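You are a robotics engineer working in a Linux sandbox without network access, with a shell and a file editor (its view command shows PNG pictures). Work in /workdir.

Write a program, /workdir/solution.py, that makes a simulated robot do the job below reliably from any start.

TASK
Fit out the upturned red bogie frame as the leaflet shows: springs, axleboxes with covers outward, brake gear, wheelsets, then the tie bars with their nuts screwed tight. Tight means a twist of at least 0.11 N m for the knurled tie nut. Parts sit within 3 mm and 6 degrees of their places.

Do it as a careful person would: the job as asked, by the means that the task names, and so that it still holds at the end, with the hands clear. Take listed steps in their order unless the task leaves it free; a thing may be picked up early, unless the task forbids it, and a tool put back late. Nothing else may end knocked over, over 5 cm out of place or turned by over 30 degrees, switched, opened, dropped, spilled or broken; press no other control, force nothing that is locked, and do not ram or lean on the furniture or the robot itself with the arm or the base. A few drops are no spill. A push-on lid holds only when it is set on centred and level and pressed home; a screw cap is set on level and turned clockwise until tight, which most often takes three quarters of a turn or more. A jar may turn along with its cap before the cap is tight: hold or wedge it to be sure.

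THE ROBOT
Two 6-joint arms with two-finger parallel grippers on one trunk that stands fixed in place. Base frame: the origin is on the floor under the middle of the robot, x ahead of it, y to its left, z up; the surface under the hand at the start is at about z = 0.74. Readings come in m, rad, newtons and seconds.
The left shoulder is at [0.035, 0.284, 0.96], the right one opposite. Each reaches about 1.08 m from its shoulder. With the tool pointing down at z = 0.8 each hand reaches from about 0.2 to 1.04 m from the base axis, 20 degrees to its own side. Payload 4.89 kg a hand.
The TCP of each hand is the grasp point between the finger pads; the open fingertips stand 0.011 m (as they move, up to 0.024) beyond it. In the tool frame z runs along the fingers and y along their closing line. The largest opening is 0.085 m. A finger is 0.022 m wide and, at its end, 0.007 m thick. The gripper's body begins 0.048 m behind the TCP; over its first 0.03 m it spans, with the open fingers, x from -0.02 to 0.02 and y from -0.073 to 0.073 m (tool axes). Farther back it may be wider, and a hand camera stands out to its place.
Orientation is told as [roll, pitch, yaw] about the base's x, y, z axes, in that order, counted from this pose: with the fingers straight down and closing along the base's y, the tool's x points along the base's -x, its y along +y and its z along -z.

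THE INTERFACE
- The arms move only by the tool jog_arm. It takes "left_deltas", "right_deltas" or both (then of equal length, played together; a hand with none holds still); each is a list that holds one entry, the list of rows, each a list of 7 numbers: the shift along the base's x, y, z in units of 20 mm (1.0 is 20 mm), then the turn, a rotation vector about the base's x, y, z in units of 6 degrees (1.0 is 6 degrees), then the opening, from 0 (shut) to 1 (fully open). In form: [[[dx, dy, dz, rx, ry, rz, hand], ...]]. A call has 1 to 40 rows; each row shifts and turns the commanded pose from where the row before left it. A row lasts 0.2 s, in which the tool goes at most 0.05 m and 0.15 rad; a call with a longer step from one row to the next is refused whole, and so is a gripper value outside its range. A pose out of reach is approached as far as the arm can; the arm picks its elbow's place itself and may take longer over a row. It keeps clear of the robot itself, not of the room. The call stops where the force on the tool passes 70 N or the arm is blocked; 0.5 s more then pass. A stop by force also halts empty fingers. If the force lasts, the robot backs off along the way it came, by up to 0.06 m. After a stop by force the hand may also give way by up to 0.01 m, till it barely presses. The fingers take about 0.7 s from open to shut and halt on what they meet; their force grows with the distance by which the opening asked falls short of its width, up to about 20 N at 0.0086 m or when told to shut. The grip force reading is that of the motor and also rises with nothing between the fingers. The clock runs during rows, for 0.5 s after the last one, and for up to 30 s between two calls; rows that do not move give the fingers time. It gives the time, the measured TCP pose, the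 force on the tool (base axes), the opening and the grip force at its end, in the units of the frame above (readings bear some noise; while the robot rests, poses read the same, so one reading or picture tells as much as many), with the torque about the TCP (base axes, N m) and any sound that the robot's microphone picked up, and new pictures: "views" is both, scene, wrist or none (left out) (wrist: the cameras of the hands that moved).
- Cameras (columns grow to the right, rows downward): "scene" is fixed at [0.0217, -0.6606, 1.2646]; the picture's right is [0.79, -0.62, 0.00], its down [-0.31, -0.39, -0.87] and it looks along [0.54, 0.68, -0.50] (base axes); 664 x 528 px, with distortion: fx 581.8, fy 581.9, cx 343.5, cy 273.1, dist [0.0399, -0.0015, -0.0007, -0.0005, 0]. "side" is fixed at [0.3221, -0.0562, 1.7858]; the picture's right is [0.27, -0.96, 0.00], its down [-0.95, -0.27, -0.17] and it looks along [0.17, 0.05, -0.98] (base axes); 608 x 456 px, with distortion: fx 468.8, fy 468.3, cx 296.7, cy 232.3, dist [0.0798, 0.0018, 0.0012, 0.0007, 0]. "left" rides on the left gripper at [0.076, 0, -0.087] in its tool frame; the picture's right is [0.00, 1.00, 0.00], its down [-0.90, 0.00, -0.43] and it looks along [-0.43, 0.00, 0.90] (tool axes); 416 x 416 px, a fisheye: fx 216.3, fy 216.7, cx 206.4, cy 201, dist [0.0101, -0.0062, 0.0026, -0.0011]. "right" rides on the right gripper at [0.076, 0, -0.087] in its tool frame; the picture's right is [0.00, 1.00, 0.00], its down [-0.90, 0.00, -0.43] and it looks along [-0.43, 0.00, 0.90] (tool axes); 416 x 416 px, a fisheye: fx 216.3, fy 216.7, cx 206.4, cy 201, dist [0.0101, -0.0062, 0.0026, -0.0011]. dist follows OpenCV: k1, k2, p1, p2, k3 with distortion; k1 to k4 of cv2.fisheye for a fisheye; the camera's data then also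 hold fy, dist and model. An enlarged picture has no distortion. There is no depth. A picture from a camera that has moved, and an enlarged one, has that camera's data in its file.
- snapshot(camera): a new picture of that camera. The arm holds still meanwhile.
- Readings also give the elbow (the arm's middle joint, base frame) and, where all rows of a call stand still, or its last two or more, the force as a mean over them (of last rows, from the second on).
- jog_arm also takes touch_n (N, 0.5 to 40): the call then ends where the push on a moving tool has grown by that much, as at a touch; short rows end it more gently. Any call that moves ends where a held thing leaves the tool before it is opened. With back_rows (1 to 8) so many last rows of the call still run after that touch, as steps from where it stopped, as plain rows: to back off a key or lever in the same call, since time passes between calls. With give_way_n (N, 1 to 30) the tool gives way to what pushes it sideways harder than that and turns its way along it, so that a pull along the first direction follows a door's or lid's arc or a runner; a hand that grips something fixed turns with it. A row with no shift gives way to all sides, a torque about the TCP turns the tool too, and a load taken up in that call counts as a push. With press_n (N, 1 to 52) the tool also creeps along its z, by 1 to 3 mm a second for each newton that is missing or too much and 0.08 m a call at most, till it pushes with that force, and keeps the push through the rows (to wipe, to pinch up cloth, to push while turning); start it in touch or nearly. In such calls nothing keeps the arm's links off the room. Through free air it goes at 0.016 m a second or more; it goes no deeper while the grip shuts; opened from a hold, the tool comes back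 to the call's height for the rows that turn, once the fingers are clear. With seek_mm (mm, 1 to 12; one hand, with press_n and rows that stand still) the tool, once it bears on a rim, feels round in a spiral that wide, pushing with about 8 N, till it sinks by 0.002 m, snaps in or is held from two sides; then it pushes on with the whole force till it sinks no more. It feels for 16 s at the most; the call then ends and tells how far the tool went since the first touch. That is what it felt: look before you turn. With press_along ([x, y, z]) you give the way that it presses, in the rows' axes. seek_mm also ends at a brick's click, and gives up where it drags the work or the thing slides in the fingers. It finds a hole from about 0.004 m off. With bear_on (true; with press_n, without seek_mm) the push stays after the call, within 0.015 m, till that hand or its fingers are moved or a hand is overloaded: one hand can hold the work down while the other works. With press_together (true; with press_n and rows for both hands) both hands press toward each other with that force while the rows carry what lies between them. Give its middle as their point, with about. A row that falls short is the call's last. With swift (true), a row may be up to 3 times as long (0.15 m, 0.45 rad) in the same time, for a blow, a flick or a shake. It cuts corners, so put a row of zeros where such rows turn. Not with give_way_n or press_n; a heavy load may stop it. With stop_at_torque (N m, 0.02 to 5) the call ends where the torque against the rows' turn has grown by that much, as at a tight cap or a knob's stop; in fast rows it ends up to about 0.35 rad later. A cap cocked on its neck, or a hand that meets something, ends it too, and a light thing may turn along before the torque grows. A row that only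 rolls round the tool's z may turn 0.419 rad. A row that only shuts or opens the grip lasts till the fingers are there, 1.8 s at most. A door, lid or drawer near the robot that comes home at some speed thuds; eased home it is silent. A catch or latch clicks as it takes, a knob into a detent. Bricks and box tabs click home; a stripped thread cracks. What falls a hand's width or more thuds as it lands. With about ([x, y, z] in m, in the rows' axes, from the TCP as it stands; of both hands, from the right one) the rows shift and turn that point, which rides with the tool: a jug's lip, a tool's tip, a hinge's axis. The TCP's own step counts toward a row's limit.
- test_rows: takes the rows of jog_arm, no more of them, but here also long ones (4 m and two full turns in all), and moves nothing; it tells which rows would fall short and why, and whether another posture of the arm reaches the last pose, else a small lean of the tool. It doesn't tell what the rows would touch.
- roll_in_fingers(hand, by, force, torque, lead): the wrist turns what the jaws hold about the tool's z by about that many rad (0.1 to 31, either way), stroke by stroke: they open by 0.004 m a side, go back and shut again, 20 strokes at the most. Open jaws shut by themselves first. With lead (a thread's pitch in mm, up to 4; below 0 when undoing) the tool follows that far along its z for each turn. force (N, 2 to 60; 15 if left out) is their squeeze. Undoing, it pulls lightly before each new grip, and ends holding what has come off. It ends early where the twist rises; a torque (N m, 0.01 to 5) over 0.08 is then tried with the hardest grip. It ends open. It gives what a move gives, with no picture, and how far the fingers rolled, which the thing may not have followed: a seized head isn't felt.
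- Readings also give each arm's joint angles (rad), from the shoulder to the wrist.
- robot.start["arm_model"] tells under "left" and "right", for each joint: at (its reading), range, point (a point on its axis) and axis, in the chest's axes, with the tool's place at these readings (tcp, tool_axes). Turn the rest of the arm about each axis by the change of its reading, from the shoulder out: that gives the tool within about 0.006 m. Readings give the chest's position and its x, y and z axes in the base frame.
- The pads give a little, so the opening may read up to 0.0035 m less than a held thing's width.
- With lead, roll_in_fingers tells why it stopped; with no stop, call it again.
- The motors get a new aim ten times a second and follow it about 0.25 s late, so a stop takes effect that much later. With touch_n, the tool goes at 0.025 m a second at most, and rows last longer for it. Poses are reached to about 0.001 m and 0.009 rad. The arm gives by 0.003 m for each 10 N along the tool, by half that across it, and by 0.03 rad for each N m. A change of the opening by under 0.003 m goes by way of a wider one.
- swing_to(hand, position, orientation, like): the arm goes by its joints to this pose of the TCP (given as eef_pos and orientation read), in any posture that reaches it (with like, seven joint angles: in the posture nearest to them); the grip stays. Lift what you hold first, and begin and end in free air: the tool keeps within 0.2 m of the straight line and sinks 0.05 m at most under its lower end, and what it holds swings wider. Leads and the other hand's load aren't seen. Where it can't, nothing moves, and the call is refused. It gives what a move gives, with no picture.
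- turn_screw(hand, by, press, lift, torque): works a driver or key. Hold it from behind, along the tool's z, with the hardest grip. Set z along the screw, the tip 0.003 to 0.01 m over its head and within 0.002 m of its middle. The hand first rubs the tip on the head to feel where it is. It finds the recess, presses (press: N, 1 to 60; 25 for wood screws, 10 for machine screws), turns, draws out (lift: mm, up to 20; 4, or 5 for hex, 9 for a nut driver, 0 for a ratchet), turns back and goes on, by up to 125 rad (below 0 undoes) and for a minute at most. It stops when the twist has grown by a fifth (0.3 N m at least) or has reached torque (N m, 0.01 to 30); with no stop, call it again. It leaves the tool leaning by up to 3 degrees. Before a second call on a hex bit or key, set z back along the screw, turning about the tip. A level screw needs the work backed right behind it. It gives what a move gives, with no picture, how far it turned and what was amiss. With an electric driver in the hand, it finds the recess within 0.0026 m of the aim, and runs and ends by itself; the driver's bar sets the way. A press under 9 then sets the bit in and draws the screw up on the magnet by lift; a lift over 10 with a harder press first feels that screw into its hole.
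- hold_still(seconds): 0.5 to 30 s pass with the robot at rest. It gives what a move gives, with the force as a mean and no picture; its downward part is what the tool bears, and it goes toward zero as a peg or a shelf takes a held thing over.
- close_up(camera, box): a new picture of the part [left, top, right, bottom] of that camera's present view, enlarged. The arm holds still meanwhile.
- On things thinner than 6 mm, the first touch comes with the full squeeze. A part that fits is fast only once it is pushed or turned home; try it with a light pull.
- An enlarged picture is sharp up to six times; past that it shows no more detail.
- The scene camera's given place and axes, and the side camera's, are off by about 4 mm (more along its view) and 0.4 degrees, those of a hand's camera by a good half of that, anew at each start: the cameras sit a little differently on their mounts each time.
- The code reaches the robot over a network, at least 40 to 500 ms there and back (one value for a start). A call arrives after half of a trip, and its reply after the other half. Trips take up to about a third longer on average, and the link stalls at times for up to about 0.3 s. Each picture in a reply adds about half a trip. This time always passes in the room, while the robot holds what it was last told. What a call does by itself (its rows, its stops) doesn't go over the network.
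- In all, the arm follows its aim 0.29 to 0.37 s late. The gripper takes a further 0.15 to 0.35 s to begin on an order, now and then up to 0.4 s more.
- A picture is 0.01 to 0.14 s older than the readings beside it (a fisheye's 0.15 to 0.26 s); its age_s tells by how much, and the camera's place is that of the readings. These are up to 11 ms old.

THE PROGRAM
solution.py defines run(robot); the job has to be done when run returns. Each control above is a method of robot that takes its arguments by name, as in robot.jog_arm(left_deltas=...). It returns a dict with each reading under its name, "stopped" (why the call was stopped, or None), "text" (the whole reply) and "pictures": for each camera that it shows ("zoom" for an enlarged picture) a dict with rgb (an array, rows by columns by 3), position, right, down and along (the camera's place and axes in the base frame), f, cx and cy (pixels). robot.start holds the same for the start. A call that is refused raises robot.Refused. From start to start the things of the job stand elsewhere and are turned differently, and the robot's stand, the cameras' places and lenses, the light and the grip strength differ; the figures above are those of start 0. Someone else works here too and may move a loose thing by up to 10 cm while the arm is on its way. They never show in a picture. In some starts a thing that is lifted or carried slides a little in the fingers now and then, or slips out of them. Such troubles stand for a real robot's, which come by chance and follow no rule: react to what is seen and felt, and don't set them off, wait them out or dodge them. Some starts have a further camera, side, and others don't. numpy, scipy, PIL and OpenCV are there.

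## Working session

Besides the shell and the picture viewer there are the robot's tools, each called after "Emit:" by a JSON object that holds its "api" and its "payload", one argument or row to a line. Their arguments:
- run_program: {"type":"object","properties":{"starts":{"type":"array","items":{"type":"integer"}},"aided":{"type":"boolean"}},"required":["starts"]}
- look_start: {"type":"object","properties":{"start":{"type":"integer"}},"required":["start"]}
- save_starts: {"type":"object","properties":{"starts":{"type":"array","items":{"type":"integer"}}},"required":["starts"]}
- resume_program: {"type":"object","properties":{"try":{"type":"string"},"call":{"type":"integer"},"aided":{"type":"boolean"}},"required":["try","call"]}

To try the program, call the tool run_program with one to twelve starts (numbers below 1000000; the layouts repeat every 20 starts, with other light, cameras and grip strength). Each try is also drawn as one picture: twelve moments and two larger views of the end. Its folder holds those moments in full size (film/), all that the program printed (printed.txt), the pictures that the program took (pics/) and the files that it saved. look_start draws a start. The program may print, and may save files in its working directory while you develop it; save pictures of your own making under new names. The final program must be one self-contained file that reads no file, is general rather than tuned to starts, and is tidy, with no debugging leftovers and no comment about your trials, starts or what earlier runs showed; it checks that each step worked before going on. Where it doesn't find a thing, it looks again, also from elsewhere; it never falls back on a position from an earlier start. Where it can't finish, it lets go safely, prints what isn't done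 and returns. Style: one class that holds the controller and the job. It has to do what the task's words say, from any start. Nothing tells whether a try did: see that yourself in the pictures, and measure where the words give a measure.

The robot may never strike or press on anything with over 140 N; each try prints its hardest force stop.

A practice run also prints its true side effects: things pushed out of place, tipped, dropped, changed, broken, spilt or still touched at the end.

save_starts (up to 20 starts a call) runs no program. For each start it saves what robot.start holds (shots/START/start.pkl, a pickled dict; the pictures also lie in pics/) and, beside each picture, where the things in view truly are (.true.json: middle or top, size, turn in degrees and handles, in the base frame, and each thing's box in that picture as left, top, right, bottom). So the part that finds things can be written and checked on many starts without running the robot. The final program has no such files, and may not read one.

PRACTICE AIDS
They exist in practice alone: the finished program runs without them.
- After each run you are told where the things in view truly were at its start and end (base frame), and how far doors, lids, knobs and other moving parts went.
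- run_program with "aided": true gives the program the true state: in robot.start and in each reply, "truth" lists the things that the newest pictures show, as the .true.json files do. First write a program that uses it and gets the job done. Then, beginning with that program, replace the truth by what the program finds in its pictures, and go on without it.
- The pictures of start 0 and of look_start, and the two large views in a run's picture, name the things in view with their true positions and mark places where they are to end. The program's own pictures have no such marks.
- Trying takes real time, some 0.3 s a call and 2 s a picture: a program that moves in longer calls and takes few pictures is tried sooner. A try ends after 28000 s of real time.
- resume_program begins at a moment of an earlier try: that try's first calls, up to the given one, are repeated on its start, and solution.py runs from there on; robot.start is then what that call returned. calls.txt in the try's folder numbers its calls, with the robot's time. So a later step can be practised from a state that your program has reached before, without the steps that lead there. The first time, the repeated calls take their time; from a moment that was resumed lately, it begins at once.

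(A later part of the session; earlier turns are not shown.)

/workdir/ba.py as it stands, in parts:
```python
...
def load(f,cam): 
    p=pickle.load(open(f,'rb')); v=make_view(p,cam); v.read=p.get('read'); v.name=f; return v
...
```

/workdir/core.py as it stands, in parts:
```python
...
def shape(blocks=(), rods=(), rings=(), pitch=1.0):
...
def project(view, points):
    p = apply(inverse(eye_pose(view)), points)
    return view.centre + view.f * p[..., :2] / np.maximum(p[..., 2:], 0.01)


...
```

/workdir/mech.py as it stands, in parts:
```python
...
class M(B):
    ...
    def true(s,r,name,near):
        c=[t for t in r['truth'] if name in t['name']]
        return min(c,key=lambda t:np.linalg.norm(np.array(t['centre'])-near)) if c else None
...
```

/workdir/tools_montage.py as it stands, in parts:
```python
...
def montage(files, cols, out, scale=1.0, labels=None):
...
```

```bash
cd /workdir && cat base.py mech.py ba.py
```

```text
import numpy as np, pickle, cv2
from scipy.spatial.transform import Rotation as Rot
R0=np.diag([-1.,1.,-1.])
def Rz(a): return Rot.from_euler('z',a).as_matrix()
def Rx(a): return Rot.from_euler('x',a).as_matrix()
def Ry(a): return Rot.from_euler('y',a).as_matrix()
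class B:
    def __init__(s,robot):
        s.r=robot; s.last=robot.start; s.cmd={}; s.n=0
        for h in('left','right'):
            p,R=s.pose(h); s.cmd[h]=[p,R,min(1,s.last[h+'_finger_gap']/.085)]
    def pose(s,h):
        return np.array(s.last[h+'_eef_pos']),Rot.from_euler('xyz',s.last[h+'_orientation']).as_matrix()@R0
    def move(s,h,p=None,R=None,g=None,step=.04,hold=0,**kw):
        p0,Ra,g0=s.cmd[h]
        p=p0 if p is None else np.array(p,float); R=Ra if R is None else R; g=g0 if g is None else g
        rv=Rot.from_matrix(R@Ra.T).as_rotvec()
        n=int(max(1,np.ceil(np.linalg.norm(p-p0)/step),np.ceil(np.linalg.norm(rv)/.14)))
        row=[*((p-p0)/n/.02),*(np.degrees(rv)/n/6),g]
        rows=[[float(x) for x in row]]*n+[[0,0,0,0,0,0,float(g)]]*hold
        s.last=s.r.jog_arm(**{h+'_deltas':[rows]},**kw)
        s.cmd[h]=[p,R,g]
        q,Q=s.pose(h)
        print(h,'t',s.last['time_s'],'cmd',p.round(4),'err',((q-p)*1000).round(2),np.degrees(Rot.from_matrix(Q@R.T).as_rotvec()).round(2),'F',s.last[h+'_contact_force'],'gap',s.last[h+'_finger_gap'],s.last[h+'_gripper_force'],s.last['stopped'])
        if s.last['stopped']: s.cmd[h]=[q,Q,g]
        return s.last
    def save(s,name,pic,h=None):
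        d=dict(pic); d['read']={k:v for k,v in s.last.items() if k.startswith(('left_','right_'))}
        pickle.dump(d,open(name+'.pkl','wb')); cv2.imwrite(name+'.png',pic['rgb'][...,::-1])
    def snap(s,c,name):
        r=s.r.snapshot(camera=c); s.save(name,r['pictures'][c]); return r
    def zoom(s,c,box,name):
        r=s.r.close_up(camera=c,box=[int(b) for b in box]); s.save(name,r['pictures']['zoom']); return r
    def aim(s,h,target,dist,yaw=0,pitch=0):
        R=Rz(yaw)@Ry(pitch)@R0
        cam=np.array(target)-dist*R@np.array([-.43,0,.9028])
        s.move(h,cam-R@np.array([.076,0,-.087]),R,hold=1)
    def look(s,h,target,half,name):
        p,R=s.pose(h); c=s.r.start['pictures'][h]
        cam=p+R@np.array([.076,0,-.087]); ax=R@np.array([[0,1,0],[-.9028,0,-.43],[-.43,0,.9028]]).T
        v=ax.T@(np.array(target)-cam); pts=[]
        for d in(-1,1):
            x,y=(v[0]+d*half)/v[2],(v[1]+d*half)/v[2]; r=np.hypot(x,y); t=np.arctan(r)
            pts+=[c['cx']+c['f']*t*x/r,c['cy']+c['f']*t*y/r]
        return s.zoom(h,np.clip(np.round(pts),0,416),name)
import sys; sys.path.insert(0,'/workdir')
from ba import *
from base import B,R0,Rz,Ry,Rot
import fitparts,time
def wrap(a): return (a+np.pi)%(2*np.pi)-np.pi
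def az(h,p):
    s=1 if h=='left' else -1; d=np.array(p[:2])-[.06,s*.42]
    return np.arctan2(d[1],d[0])+s*np.arcsin(.134/np.hypot(*d))
def split(h,T):
    ax=np.cross(-Z,T[:3,2]); tilt=unit(ax)*np.arctan2(np.linalg.norm(ax),-T[2,2])
    R=pose(turn=-tilt)[:3,:3]@T[:3,:3]@R0; a=az(h,T[:3,3])
    return np.r_[T[:3,3],tilt[:2],a+wrap(np.arctan2(R[1,0],R[0,0])-a)]
def join(v): return pose(v[:3],[v[3],v[4],0])@pose(turn=Rz(v[5])@R0)
class M(B):
    def __init__(s,r):
        B.__init__(s,r); s.T={h:s.tool(h) for h in s.cmd}; s.g={h:1. for h in s.cmd}
    def tool(s,h): return pose(*s.pose(h))
    def go(s,h,T=None,g=None,step=.04,hold=0,tag='',**kw):
        T=s.T[h] if T is None else T
        if g is not None: s.g[h]=g/85
        a,b=split(h,s.T[h]),split(h,T); n=int(max(1,np.ceil(np.linalg.norm((b-a)[:3])/step),np.ceil(np.linalg.norm((b-a)[3:])/.14)))
        P=[join(a+(b-a)*i/n) for i in range(n+1)]+[T]*hold
        rows=[np.r_[(v-u)[:3,3]/.02,np.degrees(turn_between(u,v))/6,s.g[h]].tolist() for u,v in zip(P,P[1:])]
        for k in range(0,len(rows),40): s.last=s.r.jog_arm(**{h+'_deltas':[rows[k:k+40]]},**kw)
        Q=s.tool(h); e=(Q-T)[:3,3]; r=turn_between(T,Q); k=1 if np.linalg.norm(e)>.003 else .25
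        s.T[h]=nudged(T,k*e,k*r)
        if s.last['stopped'] and 'touch_n' in kw: s.T[h]=nudged(T,e*Z)
        s.log(h,tag,e)
        return s.last
    def log(s,h,tag,e=np.zeros(3)):
        L=s.last; ex=[l for l in L['text'].split('\n') if not l.startswith(('left','right','time','chest'))]
        if getattr(s,'watch',None):
            t=s.true(L,s.watch,np.array(L[h+'_eef_pos'])); print('      inhand',t and ((apply(inverse(s.tool(h)),t['centre'])*1e3).round(1),t['yaw'],t['tilt']))
        print(h[0],L['time_s'],tag,(np.array(L[h+'_eef_pos'])*1e3).round(1),'e',(e*1e3).round(1),'F',L[h+'_contact_force'],L[h+'_moment'],'gap',L[h+'_finger_gap'],L[h+'_gripper_force'],' '.join(ex).replace('the force on the tool changed by as much as was asked; the commanded pose now lies on the row\'s line, as far along as the tool got','TOUCH'))
    def true(s,r,name,near):
        c=[t for t in r['truth'] if name in t['name']]
        return min(c,key=lambda t:np.linalg.norm(np.array(t['centre'])-near)) if c else None
def run(robot):
    m=M(robot); tr=robot.start['truth']; t0=time.time()
    f=m.true(robot.start,'frame',0); fy=np.radians(f['yaw']); F=pose([f['centre'][0]-.0004,f['centre'][1],.749],Z*(fy if fy<0 else fy-np.pi))
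    home={'left':join(np.array([.5,.45,1.,0,0,0])),'right':join(np.array([.5,-.45,1.,0,0,0]))}
    def stand(target,dist,yaw,pitch,roll=0):
        R=Rz(yaw)@Ry(pitch)@pose(turn=X*roll)[:3,:3]@R0
        return pose(np.array(target)-dist*R@np.array([-.43,0,.9028])-R@np.array([.076,0,-.087]),R)
    m.go('left',home['left'])
    for h,ys in(('right',(-.44,-.22,0)),('left',(.44,.22))):
        k=0
        for iy,y in enumerate(ys):
            for x in (-.07,.17)[::(-1)**iy]:
                c=F[:3,3]+[x,y,0]; m.go(h,stand(c,.42,0,.444),hold=1,tag='tile'); m.look(h,c,.15,f'tile_{h}{k}'); k+=1
        sg=1 if h=='left' else -1
        for k,(yaw,pitch,d,off) in enumerate([(0,-.2,.24,[0,.06*sg]),(1.5,.444,.27,[0,-.04]),(1.5,-.15,.25,[.0,.05]),(-1.5,-.15,.25,[0,-.05]),(-1.5,.444,.38,[0,0])]):
            c=F[:3,3]+[*off,.05]; m.go(h,stand(c,d,yaw,pitch),hold=1,tag='cal'); m.look(h,c,d*.42,f'cal_{h}{k}')
        m.go(h,home[h])
    tr=robot.snapshot(camera='side')['truth']; print('AFTER SURVEY',[t for t in tr if t not in robot.start['truth']])
    S=lambda x,y,z,a:pose(MM*np.array([x,y,z]),Z*np.radians(a))
    jobs=[('spring','right',14,5,0,[S(55*i,64*j,26,0) for i,j in SIGNS],42),('axlebox','right',23,6,1.5,[S(55*i,64*j,44,90-90*j) for i,j in SIGNS],25),
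      ('beam','left',12,2,0,[S(15*i,0,48,-90*i) for i in(-1,1)],19),('link','right',13,2.5,0,[S(0,0,60,0)],17),('wheel','left',14,-10,0,[S(55*i,0,59,90) for i in(-1,1)],15),
      ('tie bar','left',9,7.5,0,[S(0,64*j,66.5,0) for j in(-1,1)],21),('nut','right',16,2,0,[S(110*i,64*j,82,0) for i,j in SIGNS],6)]
    for name,h,w,tip,off,seats,lead in jobs:
        parts=[t for t in tr if name in t['name']]
        if name=='nut':
            break
            p=robot.start['pictures']['side']; parts=[]
            for uv in[(296,295),(366,291),(438,337),(423,185)]:
                u=cv2.undistortPoints(np.array([[uv]],float),np.array([[p['f'],0,p['cx']],[0,p['fy'],p['cy']],[0,0,1]]),p['dist'])[0,0]
                d=u[0]*p['right']+u[1]*p['down']+p['along']; z=.749 if uv[0] in(366,423) else .74
                parts.append(dict(centre=p['position']+d*(z+.008-p['position'][2])/d[2],yaw=90,tilt=0,foot_top_z=[z]))
        o='left' if h=='right' else 'right'; m.go(o,home[o])
        for k,(t,seat) in enumerate(zip(parts,seats)):
            if t['tilt'] not in(0,90): continue
            n=name.replace(' ','')+str(k); print('==',n,t,time.time()-t0)
            def grasp(t):
                yaw=np.radians(t['yaw']+{'axlebox':180,'beam':-90,'wheel':90}.get(name,0)) if name!='spring' else np.pi/2
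                P=pose([*t['centre'][:2],t['foot_top_z'][0] if name!='wheel' else t['centre'][2]],Z*yaw)@pose(-Y*MM*{'axlebox':1.5,'beam':2.2}.get(name,0))
                G=min([pose(MM*np.array([0,off,tip+24]),Rz(a)@R0) for a in(0,np.pi)],key=lambda G:max(abs(split(h,A@G)[5]-az(h,A[:3,3]))+q for A,q in((P,.5),(F@seat,0))))
                return P,G
            P,G=grasp(t)
            m.go(h,nudged(P@G,Z*.13),w+16,hold=1,tag='over')
            r=m.look(h,P[:3,3],.13 if w<13 or name=='wheel' else .04,n+'_a')
            if name=='nut':
                cam=Record(fix=pose([-.0012,-.0004,0],np.radians([-.05,-.13,-.1]))); g=Record(s=fitparts.nut(H=12),T=P,views=[load(n+'_a.pkl',cam)])
                v=g.views[0]; ys,xs=np.nonzero(v.rgb[...,2]<.36*v.rgb[...,0]); C=eye_pose(v); d=C[:3,:3]@np.r_[(np.array([xs.mean(),ys.mean()])-v.centre)/v.f,1]; P[:2,3]=(C[:3,3]+d*(P[2,3]+.006-C[2,3])/d[2])[:2]
                m.go(h,nudged(P@G,Z*.03),hold=1); m.look(h,P[:3,3],.03,n+'_b'); g.views.append(load(n+'_b.pkl',cam))
                bundle([g],[],(1,.5,.3)); print(fmt(P),fmt(g.T),g.scores); P[:3,3]=g.T[:3,3]
            else:
                t2=m.true(r,name,t['centre']) 
                if t2!=t: print('MOVED',t2,[x for x in robot.snapshot(camera=h)['truth'] if name in x['name']]); t=m.true(robot.snapshot(camera=h),name,t['centre']); P,G=grasp(t); m.go(h,nudged(P@G,Z*.13))
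            m.go(h,nudged(P@G,Z*.02),tag='low'); m.go(h,P@G,step=.004,touch_n=5,tag='down'); m.go(h,g=0,hold=2,tag='shut')
            m.watch=name
            def lost():
                if m.last[h+'_finger_gap']>.004: return False
                m.watch=None; A=m.T[h].copy(); A[2,3]=1; m.go(h,A,85); m.go(h,home[h]); print('LOST',[x for x in robot.snapshot(camera='side')['truth'] if name in x['name']]); return True
            A=m.T[h].copy(); A[2,3]=.90; m.go(h,A,tag='lift')
            if lost(): continue
            goal=F@seat@G; A=goal.copy(); A[2,3]=.90; m.go(h,A,tag='carry')
            if lost(): continue
            m.go(h,nudged(goal,Z*MM*(lead+4)),hold=1,tag='hover')
            if lost(): continue
            r=m.look(h,(m.T[h]@inverse(G))[:3,3],.05,n+'_c'); print('   held',m.true(r,name,goal[:3,3]),m.true(r,'frame',0))
            m.go(h,nudged(goal,-Z*MM*4),step=.002,touch_n=5,tag='insert')
            if name=='nut':
                for i in range(5):
                    m.last=robot.roll_in_fingers(hand=h,by=31,lead=1,torque=.15); m.log(h,'roll'); print(m.last['stopped'],m.last[h+'_orientation'],time.time()-t0)
                    if m.last['stopped'] or 'twist' in m.last['text']: break
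                m.T[h]=m.tool(h)
            m.watch=None; m.go(h,g=w+8,hold=2,tag='open')
            A=m.T[h].copy(); A[2,3]=.90; m.go(h,A,hold=1,tag='up')
            r=m.look(h,(F@seat)[:3,3],.06,n+'_d'); print('   placed',(F@seat)[:3,3],m.true(r,name,goal[:3,3]))
            f2=m.true(r,'frame',0)
            if f2 and f2!=f: f=f2; print('   FRAME',f); fy=np.radians(f['yaw']); F=pose([*f['centre'][:2],.749],Z*(fy if fy<0 else fy-np.pi))
    for h in home: m.go(h,home[h])
from core import *
np.set_printoptions(suppress=True,linewidth=200)
import pickle
def load(f,cam): 
    p=pickle.load(open(f,'rb')); v=make_view(p,cam); v.read=p.get('read'); v.name=f; return v
def bundle(groups,cams,spreads=(3,2,1.2,.7,.4,.25,.2),level=True,verbose=False):
    # groups: Record(s,T,views)
    n=6*(len(groups)+len(cams))
    for sp in spreads:
        E=[[edges_in(v,g.s,g.T) for v in g.views] for g in groups]
        for it in range(3):
            H=np.eye(n)*1e-3; b=np.zeros(n)
            for gi,g in enumerate(groups):
                g.scores=[]
                for v,(P,A) in zip(g.views,E[gi]):
                    if len(P)<3: g.scores.append(0); continue
                    C=eye_pose(v); W=apply(g.T,P); pc=apply(inverse(C),W)
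                    uv,nn=normals_in(v,g.T,P,A); s=max(1.,sp*MM*v.f/pc[:,2].mean())
                    d,w=nearest_edges(v,uv,nn,s); g.scores.append(w.mean())
                    gc=np.c_[nn,-(nn*pc[:,:2]).sum(1)/pc[:,2]]*v.f/pc[:,2:]; gw=gc@C[:3,:3].T
                    J=np.zeros((len(P),n)); J[:,6*gi:6*gi+6]=np.c_[gw,np.cross(W-g.T[:3,3],gw)]
                    for ci,c in enumerate(cams):
                        if c is v.camera: k=6*(len(groups)+ci); J[:,k:k+6]=-np.c_[gc,np.cross(pc,gc)]
                    w=w/s**2*.2
                    H+=J.T@(J*w[:,None]); b+=J.T@(w*d)
                if getattr(g,'level',level): H[6*gi+3,6*gi+3]+=1e14; H[6*gi+4,6*gi+4]+=1e14
                for k in range(3,6): H[6*gi+k,6*gi+k]+=100
            for ci,c in enumerate(cams):
                k=6*(len(groups)+ci); pw=np.r_[[1/.003**2]*3,[1/.005**2]*3]
                H[k:k+6,k:k+6]+=np.diag(pw); b[k:k+6]-=pw*np.r_[c.fix[:3,3],turn_between(np.eye(4),c.fix)]
            x=np.linalg.solve(H,b)
            for gi,g in enumerate(groups): g.T=nudged(g.T,x[6*gi:6*gi+3],x[6*gi+3:6*gi+6])
            for ci,c in enumerate(cams): k=6*(len(groups)+ci); c.fix=c.fix@pose(x[k:k+3],x[k+3:k+6])
def fmt(T): return '%s %s'%((T[:3,3]*1000).round(2),np.degrees(turn_between(np.eye(4),T)).round(2))
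def overlay(v,items,k=2,gamma=.75):
    im=cv2.resize((255*(v.rgb[...,::-1]/255)**gamma).astype(np.uint8),None,fx=k,fy=k,interpolation=cv2.INTER_CUBIC)
    for s,T in items:
        P,A=edges_in(v,s,T)
        for u in (project(v,apply(T,P))+.5)*k-.5: cv2.circle(im,tuple(int(x) for x in (u*16).round()),12,(0,255,0),-1,cv2.LINE_AA,4)
    return im
def response(s,groups):
    tot=0;n=0
    for g in groups:
        for v in g.views:
            P,A=edges_in(v,s,g.T)
            if len(P)<3: continue
            d,w=nearest_edges(v,*normals_in(v,g.T,P,A),1.2); tot+=(w-.35).sum(); n+=len(P)
    return tot
def scan(build,par,groups,names=None,steps=(-1.5,-1,-.5,0,.5,1,1.5)):
    for k in names or par:
        r=[]
        for d in steps:
            try: r.append(response(build(**{**par,k:par[k]+d}),groups))
            except Exception as e: r.append(-1e9)
        r=np.array(r); par[k]=round(par[k]+steps[r.argmax()],2)
        print(k,par[k],(r-r.max()).round().astype(int),end=' | ',flush=True)
    print()
```

```bash
cd /workdir && cat fitframe4.py fitparts.py ortho.py tools_montage.py
```

```text
from ba import *
from tools_montage import montage
def frame(wy=64.3,wt=9.8,L=119.6,s0=42,s1=67.6,sx=54.8,zb=14,zs=25.4,zt=66.3,cx=2,cy=1.5,cz=3.75,stx=109.8,sty=64.3,stz=84,sr=3,dr=9,dz=3,pr=3.75,pz=39,bw=23.1,bz=33.7,bx=15.3,by=28.1,br=5.8,boz=48,qr=2.5,qz=63.6,e0=112,e1=119.1,ez=34,BL=131,BW=82):
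    B=[block(0,0,2*BL,2*BW,0,zb),block(0,0,2*bw,2*wy,zb,bz)]; R=[]
    for j in(-1,1):
        B+=[block(0,j*wy,2*L,wt,zb,zs),block(0,j*wy,2*s0,wt,zs,zt,(cx,cy,cz)),block(j*(e0+e1)/2,0,e1-e0,2*wy-wt,zb,ez)]
    for i,j in SIGNS:
        B.append(block(i*(L+s1)/2,j*wy,L-s1,wt,zs,zt,(cx,cy,cz)))
        R+=[rod(i*stx,j*sty,zt,stz-1.5,sr),rod(i*stx,j*sty,stz-1.5,stz,sr,sr-1),rod(i*sx,j*sty,zs-dz,zs,dr),rod(i*sx,j*sty,zs,pz-3,pr),rod(i*sx,j*sty,pz-3,pz,pr,pr-2),
            rod(i*bx,j*by,bz,boz,br),rod(i*bx,j*by,boz,qz-2,qr),rod(i*bx,j*by,qz-2,qz,qr,qr-1.3)]
    return shape(B,R,pitch=4)
if __name__=='__main__':
  import inspect
  par={k:v.default for k,v in inspect.signature(frame).parameters.items()}
  cam=Record(fix=np.eye(4))
  V=[load(f'runs/004_start0/cal{i}.pkl',cam) for i in range(16)]+[load(f'runs/003_start0/fr{i}_{k}.pkl',cam) for i in range(6) for k in ('a','b','c')]
  g=Record(s=frame(**par),T=pose([.505,0,.749],-Z*np.pi/2),views=V)
  bundle([g],[cam],(1.5,.7,.4,.2,.2)); print(fmt(g.T),fmt(cam.fix),np.mean(g.scores).round(4))
  scan(frame,par,[g],steps=(-.6,-.2,0,.2,.6))
  g.s=frame(**par); bundle([g],[cam],(.4,.2,.2,.2)); print(fmt(g.T),fmt(cam.fix),np.mean(g.scores).round(4)); print(par)
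  for v in V:
    P,A=edges_in(v,g.s,g.T); uv,n=normals_in(v,g.T,P,A); d,w=nearest_edges(v,uv,n,1.5)
    x=np.linalg.lstsq(n*w[:,None]**.5,d*w**.5,rcond=None)[0]; print((x/v.f*300).round(2),end=' ')
from ba import *
import inspect
from tools_montage import montage
def box(L=16,bw=12,W=9.8,fw=4.2,fh=15,floor=8,uw=5.5,H=20,cx=1.7,cz=3,ct=2.6,cr=7.5,cz0=10,cd=1.2):
    B=[block(0,0,2*bw,2*W,0,floor),block(0,W+ct/2,2*bw,ct,0,H)]
    B+=[block(i*(bw+uw)/2,0,bw-uw,2*W,floor,H,(cx,0,cz)) for i in(-1,1)]
    B+=[block(i*(L+bw)/2,j*(W-fw/2),L-bw,fw,0,fh,foot=(0,1.3,2.5)) for i,j in SIGNS]
    c=circle(0,0,0,cr,16)[0]
    B.append(MM*np.array([[x,y,cz0+z] for x,z,_ in c for y in(W+ct,W+ct+cd)]))
    return shape(B,pitch=.8)
def link(L=44,W=13,H=11,hx=15.3,hr=3.6): return shape([block(0,0,L,W,0,H)],rings=[(i*hx,0,z,hr) for i in(-1,1) for z in(0,H)])
def nut(r=8,H=13,hr=3.2,c=.5): return shape(rods=[rod(0,0,0,H,r)],rings=[(0,0,z,hr) for z in(0,H)],pitch=.7)
def spring(r=7,H=17,z0=1,hr=4.8): return shape(rods=[rod(0,0,z0,H,r)],rings=[(0,0,z,hr) for z in(z0,H)],pitch=.7)
def beam(L=104,W=12,H=12,hx=28.1,hr=3.4,pr=2.5,pz=25,sx=47.5,sl=8,sw=4,sh=18,s0=0):
    return shape([block(0,0,L,W,0,H)]+[block(i*sx,W/2+sw/2,sl,sw,s0,sh) for i in(-1,1)],[rod(0,0,H,pz-2,pr),rod(0,0,pz-2,pz,pr,pr-1.3)],rings=[(i*hx,0,z,hr) for i in(-1,1) for z in(0,H)])
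def bar(L=238,W=14,H=6,hx=110,hr=4,gl=60,gw=10,gh=17):
    return shape([block(0,0,L,W,0,H),block(0,0,gl,gw,H,gh)],rings=[(i*hx,0,z,hr) for i in(-1,1) for z in(0,H)],pitch=1.5)
def wheel(L=73,jr=5,ar=7,w0=43,ft=2,w1=53,fr=31,tr=27.5):
    return shape(rods=[rod(0,0,-L,L,jr),rod(0,0,-w0,w0,ar)]+[rod(0,0,*sorted([i*a,i*b]),r) for i in(-1,1) for a,b,r in[(w0,w0+ft,fr),(w0+ft,w1,tr)]],pitch=2)
if __name__=='__main__':
  R=Record(fix=pose([-.0013,0,-.0002],np.radians([.02,-.1,-.1]))); Lc=Record(fix=np.eye(4))
  G={}
  for n,f,cam,T in[('box',box,R,pose([.494,-.318,.749],Z*np.radians(58+180))),('link',link,R,pose([.39,-.266,.749],Z*np.radians(27))),('nut',nut,R,pose([.4155,-.183,.749])),('spring',spring,R,pose([.524,-.246,.749])),
     ('beam',beam,Lc,pose([.676,.188,.749],Z*np.radians(21+180))),('bar',bar,Lc,pose([.642,0,.749],Z*np.pi/2)),('wheel',wheel,Lc,pose([.5,.214,.78],Y*np.pi/2))]:
    G[n]=Record(f=f,s=f(),T=T,views=[load(f'runs/003_start0/{n}{i}.pkl',cam) for i in range(3)],par={k:v.default for k,v in inspect.signature(f).parameters.items()})
  v=G['nut'].views[0]; C=eye_pose(v); d=C[:3,:3]@np.r_[(np.array([224,175])/1.2-v.centre)/v.f,1]; G['nut'].T[:2,3]=(C[:3,3]+d*(.762-C[2,3])/d[2])[:2]
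  for st in[(-1.5,-1,-.5,0,.5,1,1.5),(-.5,-.2,0,.2,.5),(-.2,-.1,0,.1,.2)]:
    bundle(list(G.values()),[Lc])
    for n,g in G.items():
        import io,contextlib
        with contextlib.redirect_stdout(io.StringIO()): scan(g.f,g.par,[g],steps=st)
        g.s=g.f(**g.par)
  bundle(list(G.values()),[Lc],(.5,.3,.2)); print(fmt(Lc.fix))
  for n,g in G.items(): print(n,fmt(g.T),np.round(g.scores,2),g.par)
  montage([overlay(G[n].views[i],[(G[n].s,G[n].T)],1.15) for n,i in[('box',0),('box',1),('box',2),('link',2),('nut',1),('spring',1),('beam',1),('beam',2),('bar',1),('bar',2),('wheel',1),('wheel',2)]],4,'tmp/a.png')
import numpy as np, cv2, pickle
def load(f): return pickle.load(open(f,'rb'))
def proj(p,X):
    A=np.array([p['right'],p['down'],p['along']]); v=(X-p['position'])@A.T
    return np.stack([p['cx']+p['f']*v[...,0]/v[...,2],p['cy']+p['f']*v[...,1]/v[...,2]],-1)
def plane(p,o,u,v,hu,hv,res,grid=10):
    a=np.arange(-hu,hu,res); b=np.arange(-hv,hv,res)
    X=np.array(o)+a[None,:,None]*np.array(u)*1e-3+b[:,None,None]*np.array(v)*1e-3
    m=proj(p,X).astype(np.float32); im=cv2.remap(p['rgb'][...,::-1].copy(),m[...,0],m[...,1],cv2.INTER_CUBIC)
    im=(255*(im/255.)**.7).astype(np.uint8); ov=im.copy()
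    for k in range(-int(hu//grid)*grid,int(hu)+1,grid):
        x=int(round((k+hu)/res)); cv2.line(ov,(x,0),(x,im.shape[0]),(0,255,0),1); cv2.putText(im,str(k),(x+2,12),0,.4,(255,255,255),1); cv2.putText(ov,str(k),(x+2,12),0,.4,(255,255,255),1)
    for k in range(-int(hv//grid)*grid,int(hv)+1,grid):
        y=int(round((k+hv)/res)); cv2.line(ov,(0,y),(im.shape[1],y),(0,255,0),1); cv2.putText(im,str(k),(2,y-2),0,.4,(255,255,255),1); cv2.putText(ov,str(k),(2,y-2),0,.4,(255,255,255),1)
    return cv2.addWeighted(im,.7,ov,.3,0)
import cv2, numpy as np, sys
def montage(files, cols, out, scale=1.0, labels=None):
    ims=[cv2.imread(f) if isinstance(f,str) else f for f in files]
    h=max(i.shape[0] for i in ims); w=max(i.shape[1] for i in ims)
    rows=(len(ims)+cols-1)//cols
    M=np.zeros((rows*h,cols*w,3),np.uint8)
    for k,i in enumerate(ims):
        r,c=divmod(k,cols); M[r*h:r*h+i.shape[0],c*w:c*w+i.shape[1]]=i
        if labels: cv2.putText(M,str(labels[k]),(c*w+5,r*h+20),0,0.6,(0,255,0),2)
    if scale!=1: M=cv2.resize(M,None,fx=scale,fy=scale,interpolation=cv2.INTER_AREA if scale<1 else cv2.INTER_CUBIC)
    cv2.imwrite(out,M)
if __name__=='__main__':
    import os
    montage(sys.argv[4:],int(sys.argv[2]),sys.argv[1],float(sys.argv[3]),[os.path.basename(f)[:-4] for f in sys.argv[4:]])
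```

View /workdir/start0/pics/000_side.png

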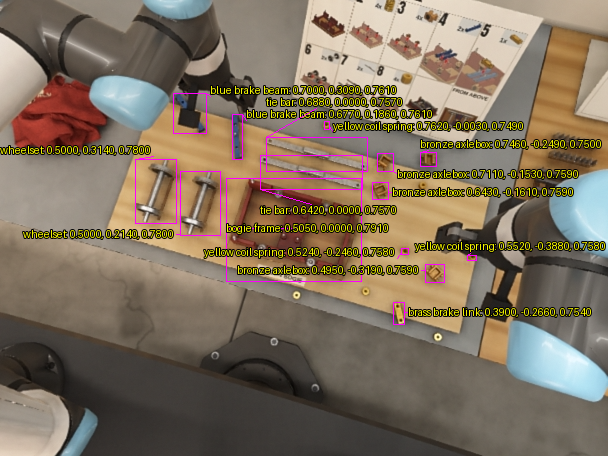

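View /workdir/start0/pics/000_scene.png

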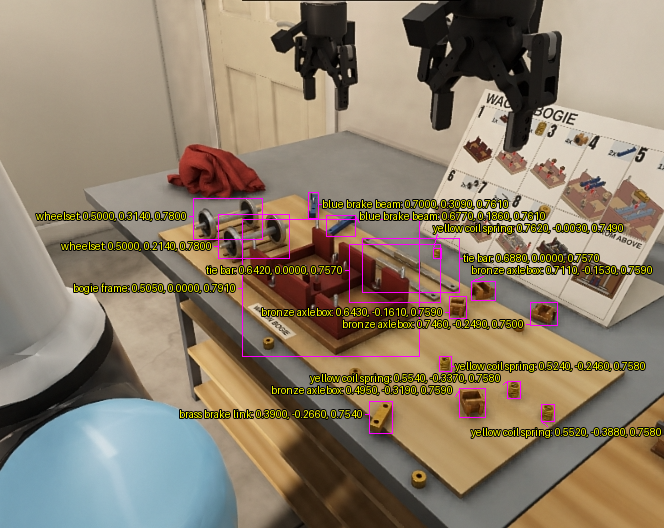

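```bash
cd /workdir && ls runs runs/007_start2 shots/2 shots/2/pics | head -150; python3 -c "
import json
for t in json.load(open('shots/2/pics/000_side.true.json')) if __import__('os').path.exists('shots/2/pics/000_side.true.json') else []: print(t)
"; nproc; free -g
```

```text
runs:
002_start0
003_start0
004_start0
005_start0
006_start0
007_start1
007_start2
007_start3
007_start4
007_start5
007_start6
007_start7
007_start9

runs/007_start2:
axlebox0_a.pkl
axlebox0_a.png
axlebox0_c.pkl
axlebox0_c.png
axlebox0_d.pkl
axlebox0_d.png
axlebox1_a.pkl
axlebox1_a.png
axlebox1_c.pkl
axlebox1_c.png
axlebox1_d.pkl
axlebox1_d.png
axlebox2_a.pkl
axlebox2_a.png
axlebox2_c.pkl
axlebox2_c.png
axlebox2_d.pkl
axlebox2_d.png
axlebox3_a.pkl
axlebox3_a.png
axlebox3_c.pkl
axlebox3_c.png
axlebox3_d.pkl
axlebox3_d.png
beam1_a.pkl
beam1_a.png
beam1_c.pkl
beam1_c.png
beam1_d.pkl
beam1_d.png
cal_left0.pkl
cal_left0.png
cal_left1.pkl
cal_left1.png
cal_left2.pkl
cal_left2.png
cal_left3.pkl
cal_left3.png
cal_left4.pkl
cal_left4.png
cal_right0.pkl
cal_right0.png
cal_right1.pkl
cal_right1.png
cal_right2.pkl
cal_right2.png
cal_right3.pkl
cal_right3.png
cal_right4.pkl
cal_right4.png
calls.txt
film
film.png
link0_a.pkl
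link0_a.png
link0_c.pkl
link0_c.png
link0_d.pkl
link0_d.png
pics
printed.txt
solution.py
spring0_a.pkl
spring0_a.png
spring0_c.pkl
spring0_c.png
spring0_d.pkl
spring0_d.png
spring1_a.pkl
spring1_a.png
spring1_c.pkl
spring1_c.png
spring1_d.pkl
spring1_d.png
spring2_a.pkl
spring2_a.png
spring2_c.pkl
spring2_c.png
spring2_d.pkl
spring2_d.png
spring3_a.pkl
spring3_a.png
spring3_c.pkl
spring3_c.png
spring3_d.pkl
spring3_d.png
tiebar0_a.pkl
tiebar0_a.png
tiebar0_c.pkl
tiebar0_c.png
tiebar0_d.pkl
tiebar0_d.png
tiebar1_a.pkl
tiebar1_a.png
tile_left0.pkl
tile_left0.png
tile_left1.pkl
tile_left1.png
tile_left2.pkl
tile_left2.png
tile_left3.pkl
tile_left3.png
tile_right0.pkl
tile_right0.png
tile_right1.pkl
tile_right1.png
tile_right2.pkl
tile_right2.png
tile_right3.pkl
tile_right3.png
tile_right4.pkl
tile_right4.png
tile_right5.pkl
tile_right5.png
wheel0_a.pkl
wheel0_a.png
wheel0_c.pkl
wheel0_c.png
wheel0_d.pkl
wheel0_d.png
wheel1_a.pkl
wheel1_a.png
wheel1_c.pkl
wheel1_c.png
wheel1_d.pkl
wheel1_d.png

shots/2:
pics
start.pkl

shots/2/pics:
000_left.json
000_left.png
time_s
things
2
               total        used        free      shared  buff/cache   available
Mem:               3           0           3           0           0           3
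Swap:              0           0           0
```

```bash
cd /workdir && ls shots/2/pics; python3 -c "
import json
d=json.load(open('shots/2/pics/000_side.true.json'))
for t in d['things'][:5]: print(t)
"
cat > layouts.py <<'E'
import json,glob,numpy as np,cv2
from tools_montage import montage
def things(s):
    out=[]
    for f in glob.glob(f'/workdir/shots/{s}/pics/*.true.json'):
        for t in json.load(open(f))['things']:
            if not any(t['name']==o['name'] and np.allclose(t['centre'],o['centre'],atol=.003) for o in out): out.append(t)
    return out
if __name__=='__main__':
  ims=[]
  for s in range(20):
    im=np.full((330,470,3),255,np.uint8); T=things(s)
    P=lambda p:(int(235-(p[1]-.03)*480),int(310-(p[0]-.3)*480))
    for t in T:
        n=t['name']; c=np.array(t['centre']); a=np.radians(t['yaw']); sz=t['size']
        col=(0,0,200) if 'frame' in n else (200,0,0) if 'beam' in n else (0,160,0) if 'spring' in n else (0,120,200) if 'axlebox' in n else (200,0,200) if 'link' in n else (0,200,200) if 'nut' in n else (90,90,90)
        u=np.array([np.cos(a),np.sin(a)]); v=np.array([-u[1],u[0]])
        pts=np.array([P(c[:2]+i*u*sz[0]/2+j*v*sz[1]/2) for i,j in[(1,1),(1,-1),(-1,-1),(-1,1)]])
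        cv2.polylines(im,[pts],True,col,1)
        if t['tilt'] not in (0,90): cv2.putText(im,str(t['tilt']),P(c),0,.45,(0,0,0),1)
    cv2.putText(im,f'{s} n={len(T)}',(3,14),0,.5,(0,0,0),1); cv2.rectangle(im,(0,0),(469,329),(0,0,0)); ims.append(im)
  montage(ims,4,'tmp/a.png')
E
python3 layouts.py
```

```text
000_left.json
000_left.png
000_left.true.json
000_right.json
000_right.png
000_right.true.json
000_scene.json
000_scene.png
000_scene.true.json
000_side.json
000_side.png
000_side.true.json
{'name': 'bogie frame', 'centre': [0.655, -0.05, 0.791], 'size': [0.264, 0.164, 0.084], 'yaw': -90.0, 'tilt': 0, 'foot_top_z': [0.749, 0.833], 'box': [265, 186, 403, 292]}
{'name': 'yellow coil spring', 'centre': [0.834, -0.293, 0.758], 'size': [0.014, 0.014, 0.018], 'yaw': 11.0, 'tilt': 0, 'foot_top_z': [0.749, 0.767], 'box': [245, 349, 253, 356]}
{'name': 'bronze axlebox', 'centre': [0.837, -0.145, 0.759], 'size': [0.032, 0.023, 0.02], 'yaw': -19.0, 'tilt': 0, 'foot_top_z': [0.749, 0.769], 'box': [311, 325, 323, 340]}
{'name': 'yellow coil spring', 'centre': [0.699, -0.423, 0.758], 'size': [0.014, 0.014, 0.018], 'yaw': 113.0, 'tilt': 0, 'foot_top_z': [0.749, 0.767], 'box': [169, 306, 176, 312]}
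{'name': 'bronze axlebox', 'centre': [0.802, -0.47, 0.75], 'size': [0.032, 0.023, 0.02], 'yaw': -180.0, 'tilt': 0, 'foot_top_z': [0.74, 0.76], 'box': [155, 355, 172, 373]}
```

View /workdir/tmp/a.png

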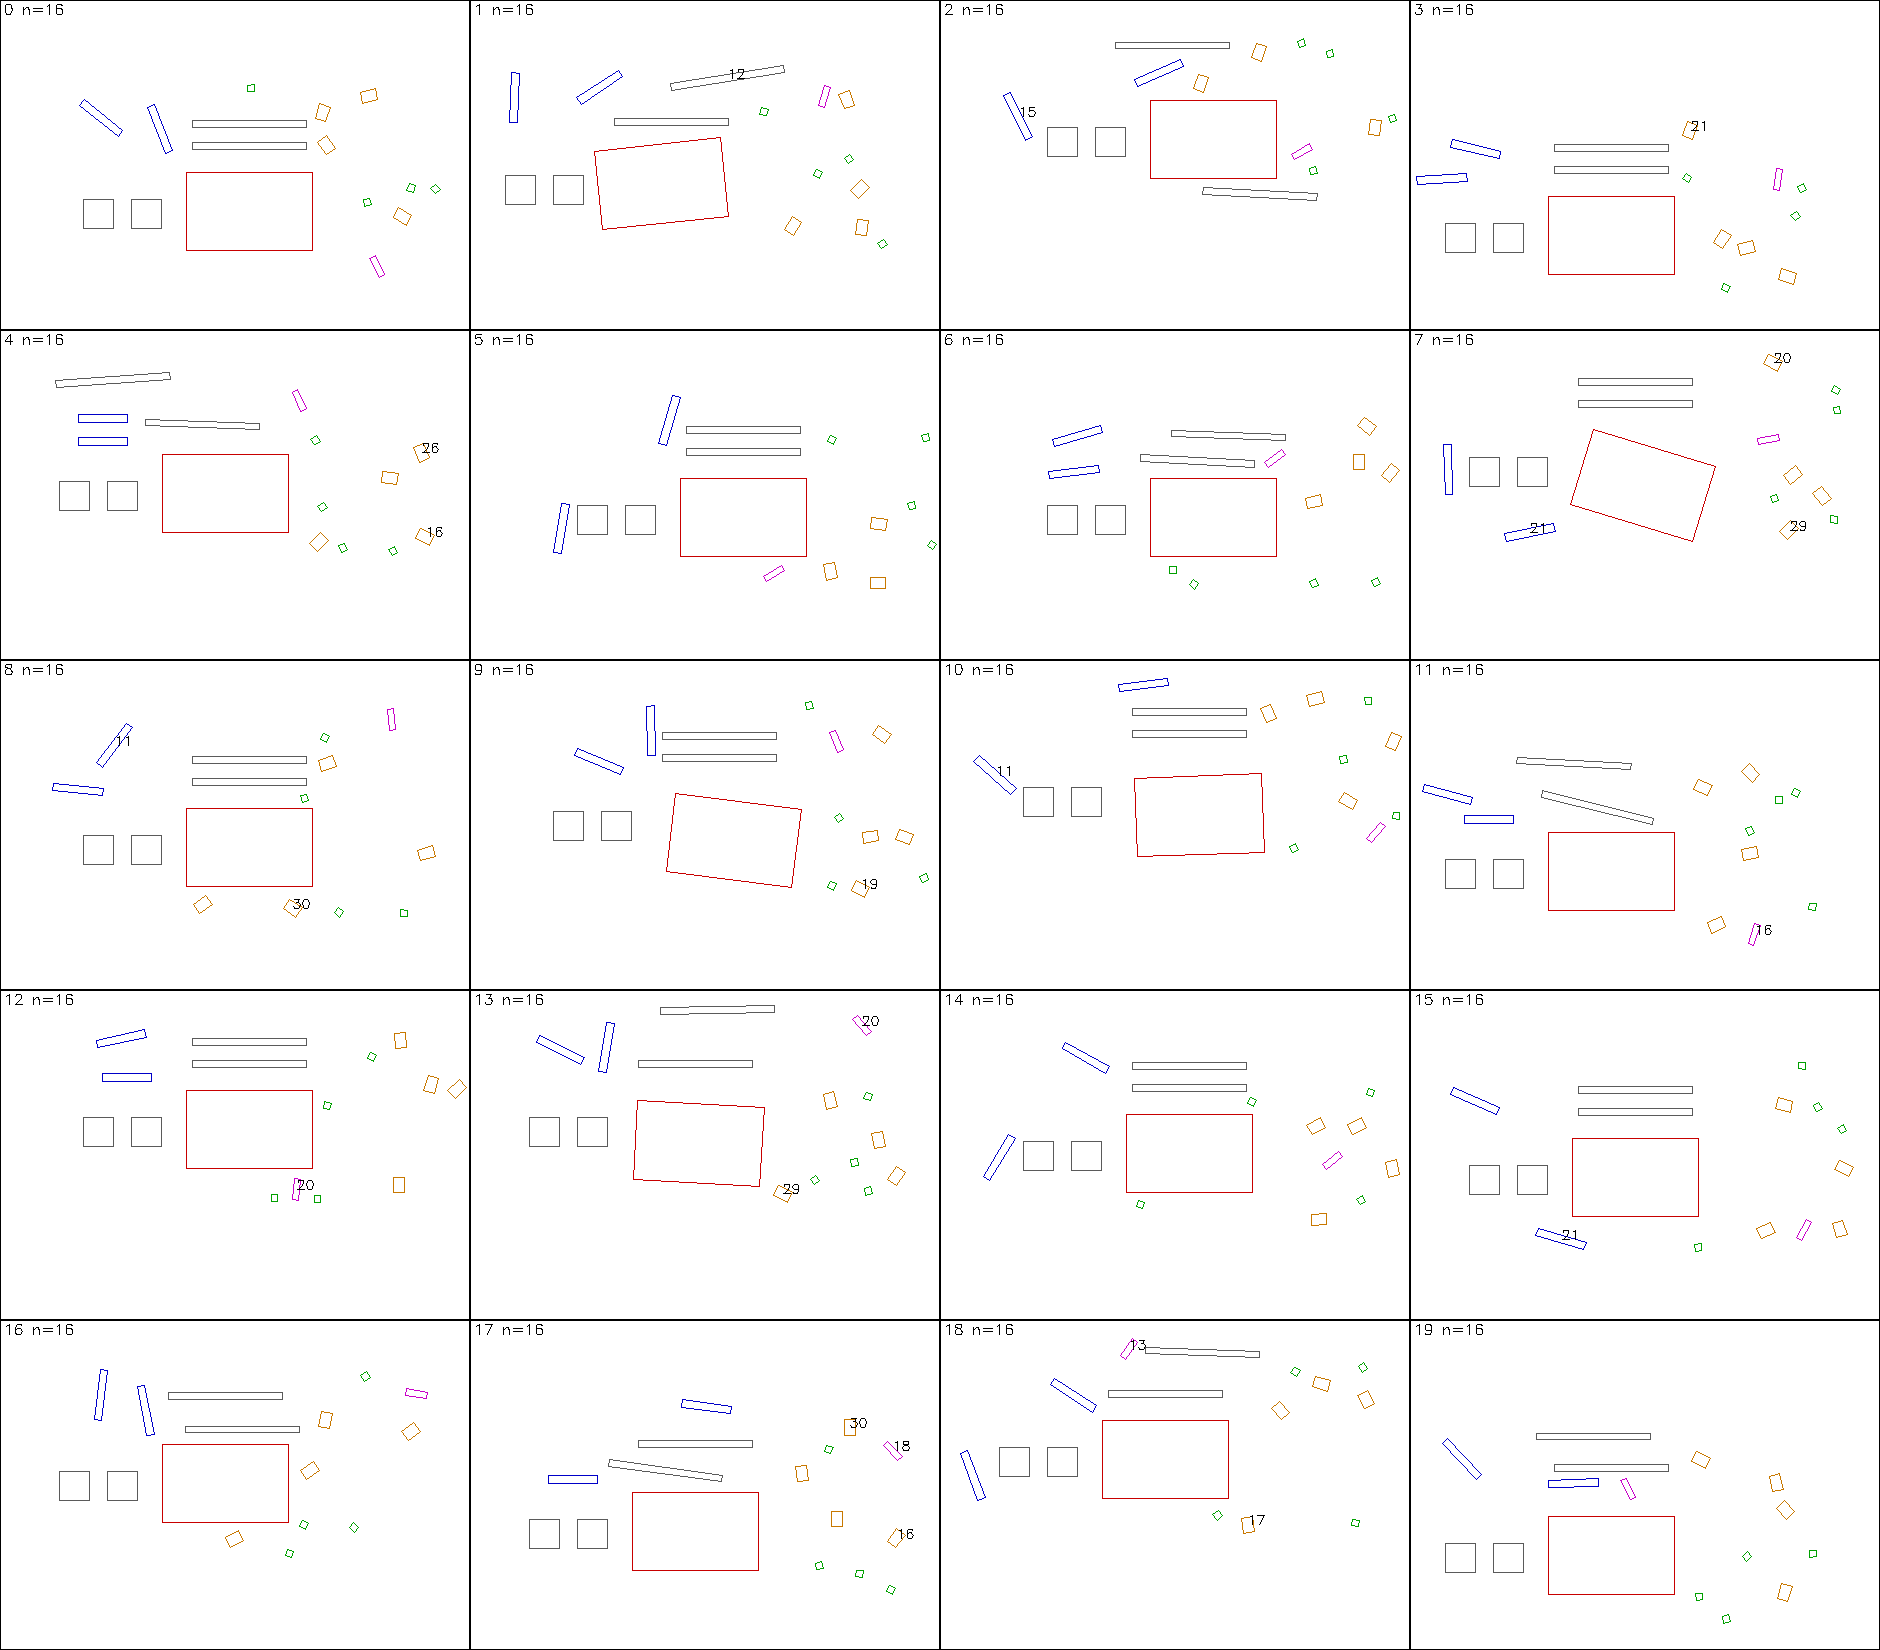

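```bash
cd /workdir && cat > mosaic.py <<'E'
from ba import *
import glob
from tools_montage import montage
from layouts import things
ims=[]
for s in (1,2,3,4,5,6,7,9):
    f=[t for t in things(s) if 'frame' in t['name']][0]['centre']
    w=min([t['centre'] for t in things(s) if 'wheel' in t['name']],key=lambda c:c[1]); o=np.array([w[0],w[1]-.214,.749])
    xs=np.arange(.33,-.23,-.0014); ys=np.arange(.6,-.6,-.0014)
    P=o+xs[:,None,None]*X+ys[None,:,None]*Y; im=np.zeros(P.shape,np.uint8); best=np.full(P.shape[:2],208.)
    for fn in glob.glob(f'runs/007_start{s}/tile_*.pkl'):
        v=load(fn,Record(fix=np.eye(4))); uv=project(v,P).astype(np.float32); d=abs(uv-208).max(2)
        m=d<best; im[m]=cv2.remap(v.rgb,uv,None,1)[m][:,::-1]; best[m]=d[m]
    ims.append(im); print(s,o,f)
montage(ims,2,'tmp/a.png')
E
python3 mosaic.py
```

```text
1 [0.55  0.1   0.749] [0.563, 0.121, 0.791]
2 [ 0.65  -0.05   0.749] [0.655, -0.05, 0.791]
3 [0.45  0.1   0.749] [0.455, 0.1, 0.791]
4 [0.6   0.05  0.749] [0.605, 0.05, 0.791]
5 [ 0.55  -0.05   0.749] [0.555, -0.05, 0.791]
6 [ 0.55  -0.05   0.749] [0.555, -0.05, 0.791]
7 [0.65  0.05  0.749] [0.622, 0.034, 0.791]
9 [0.6   0.    0.749] [0.57, -0.03, 0.791]
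```

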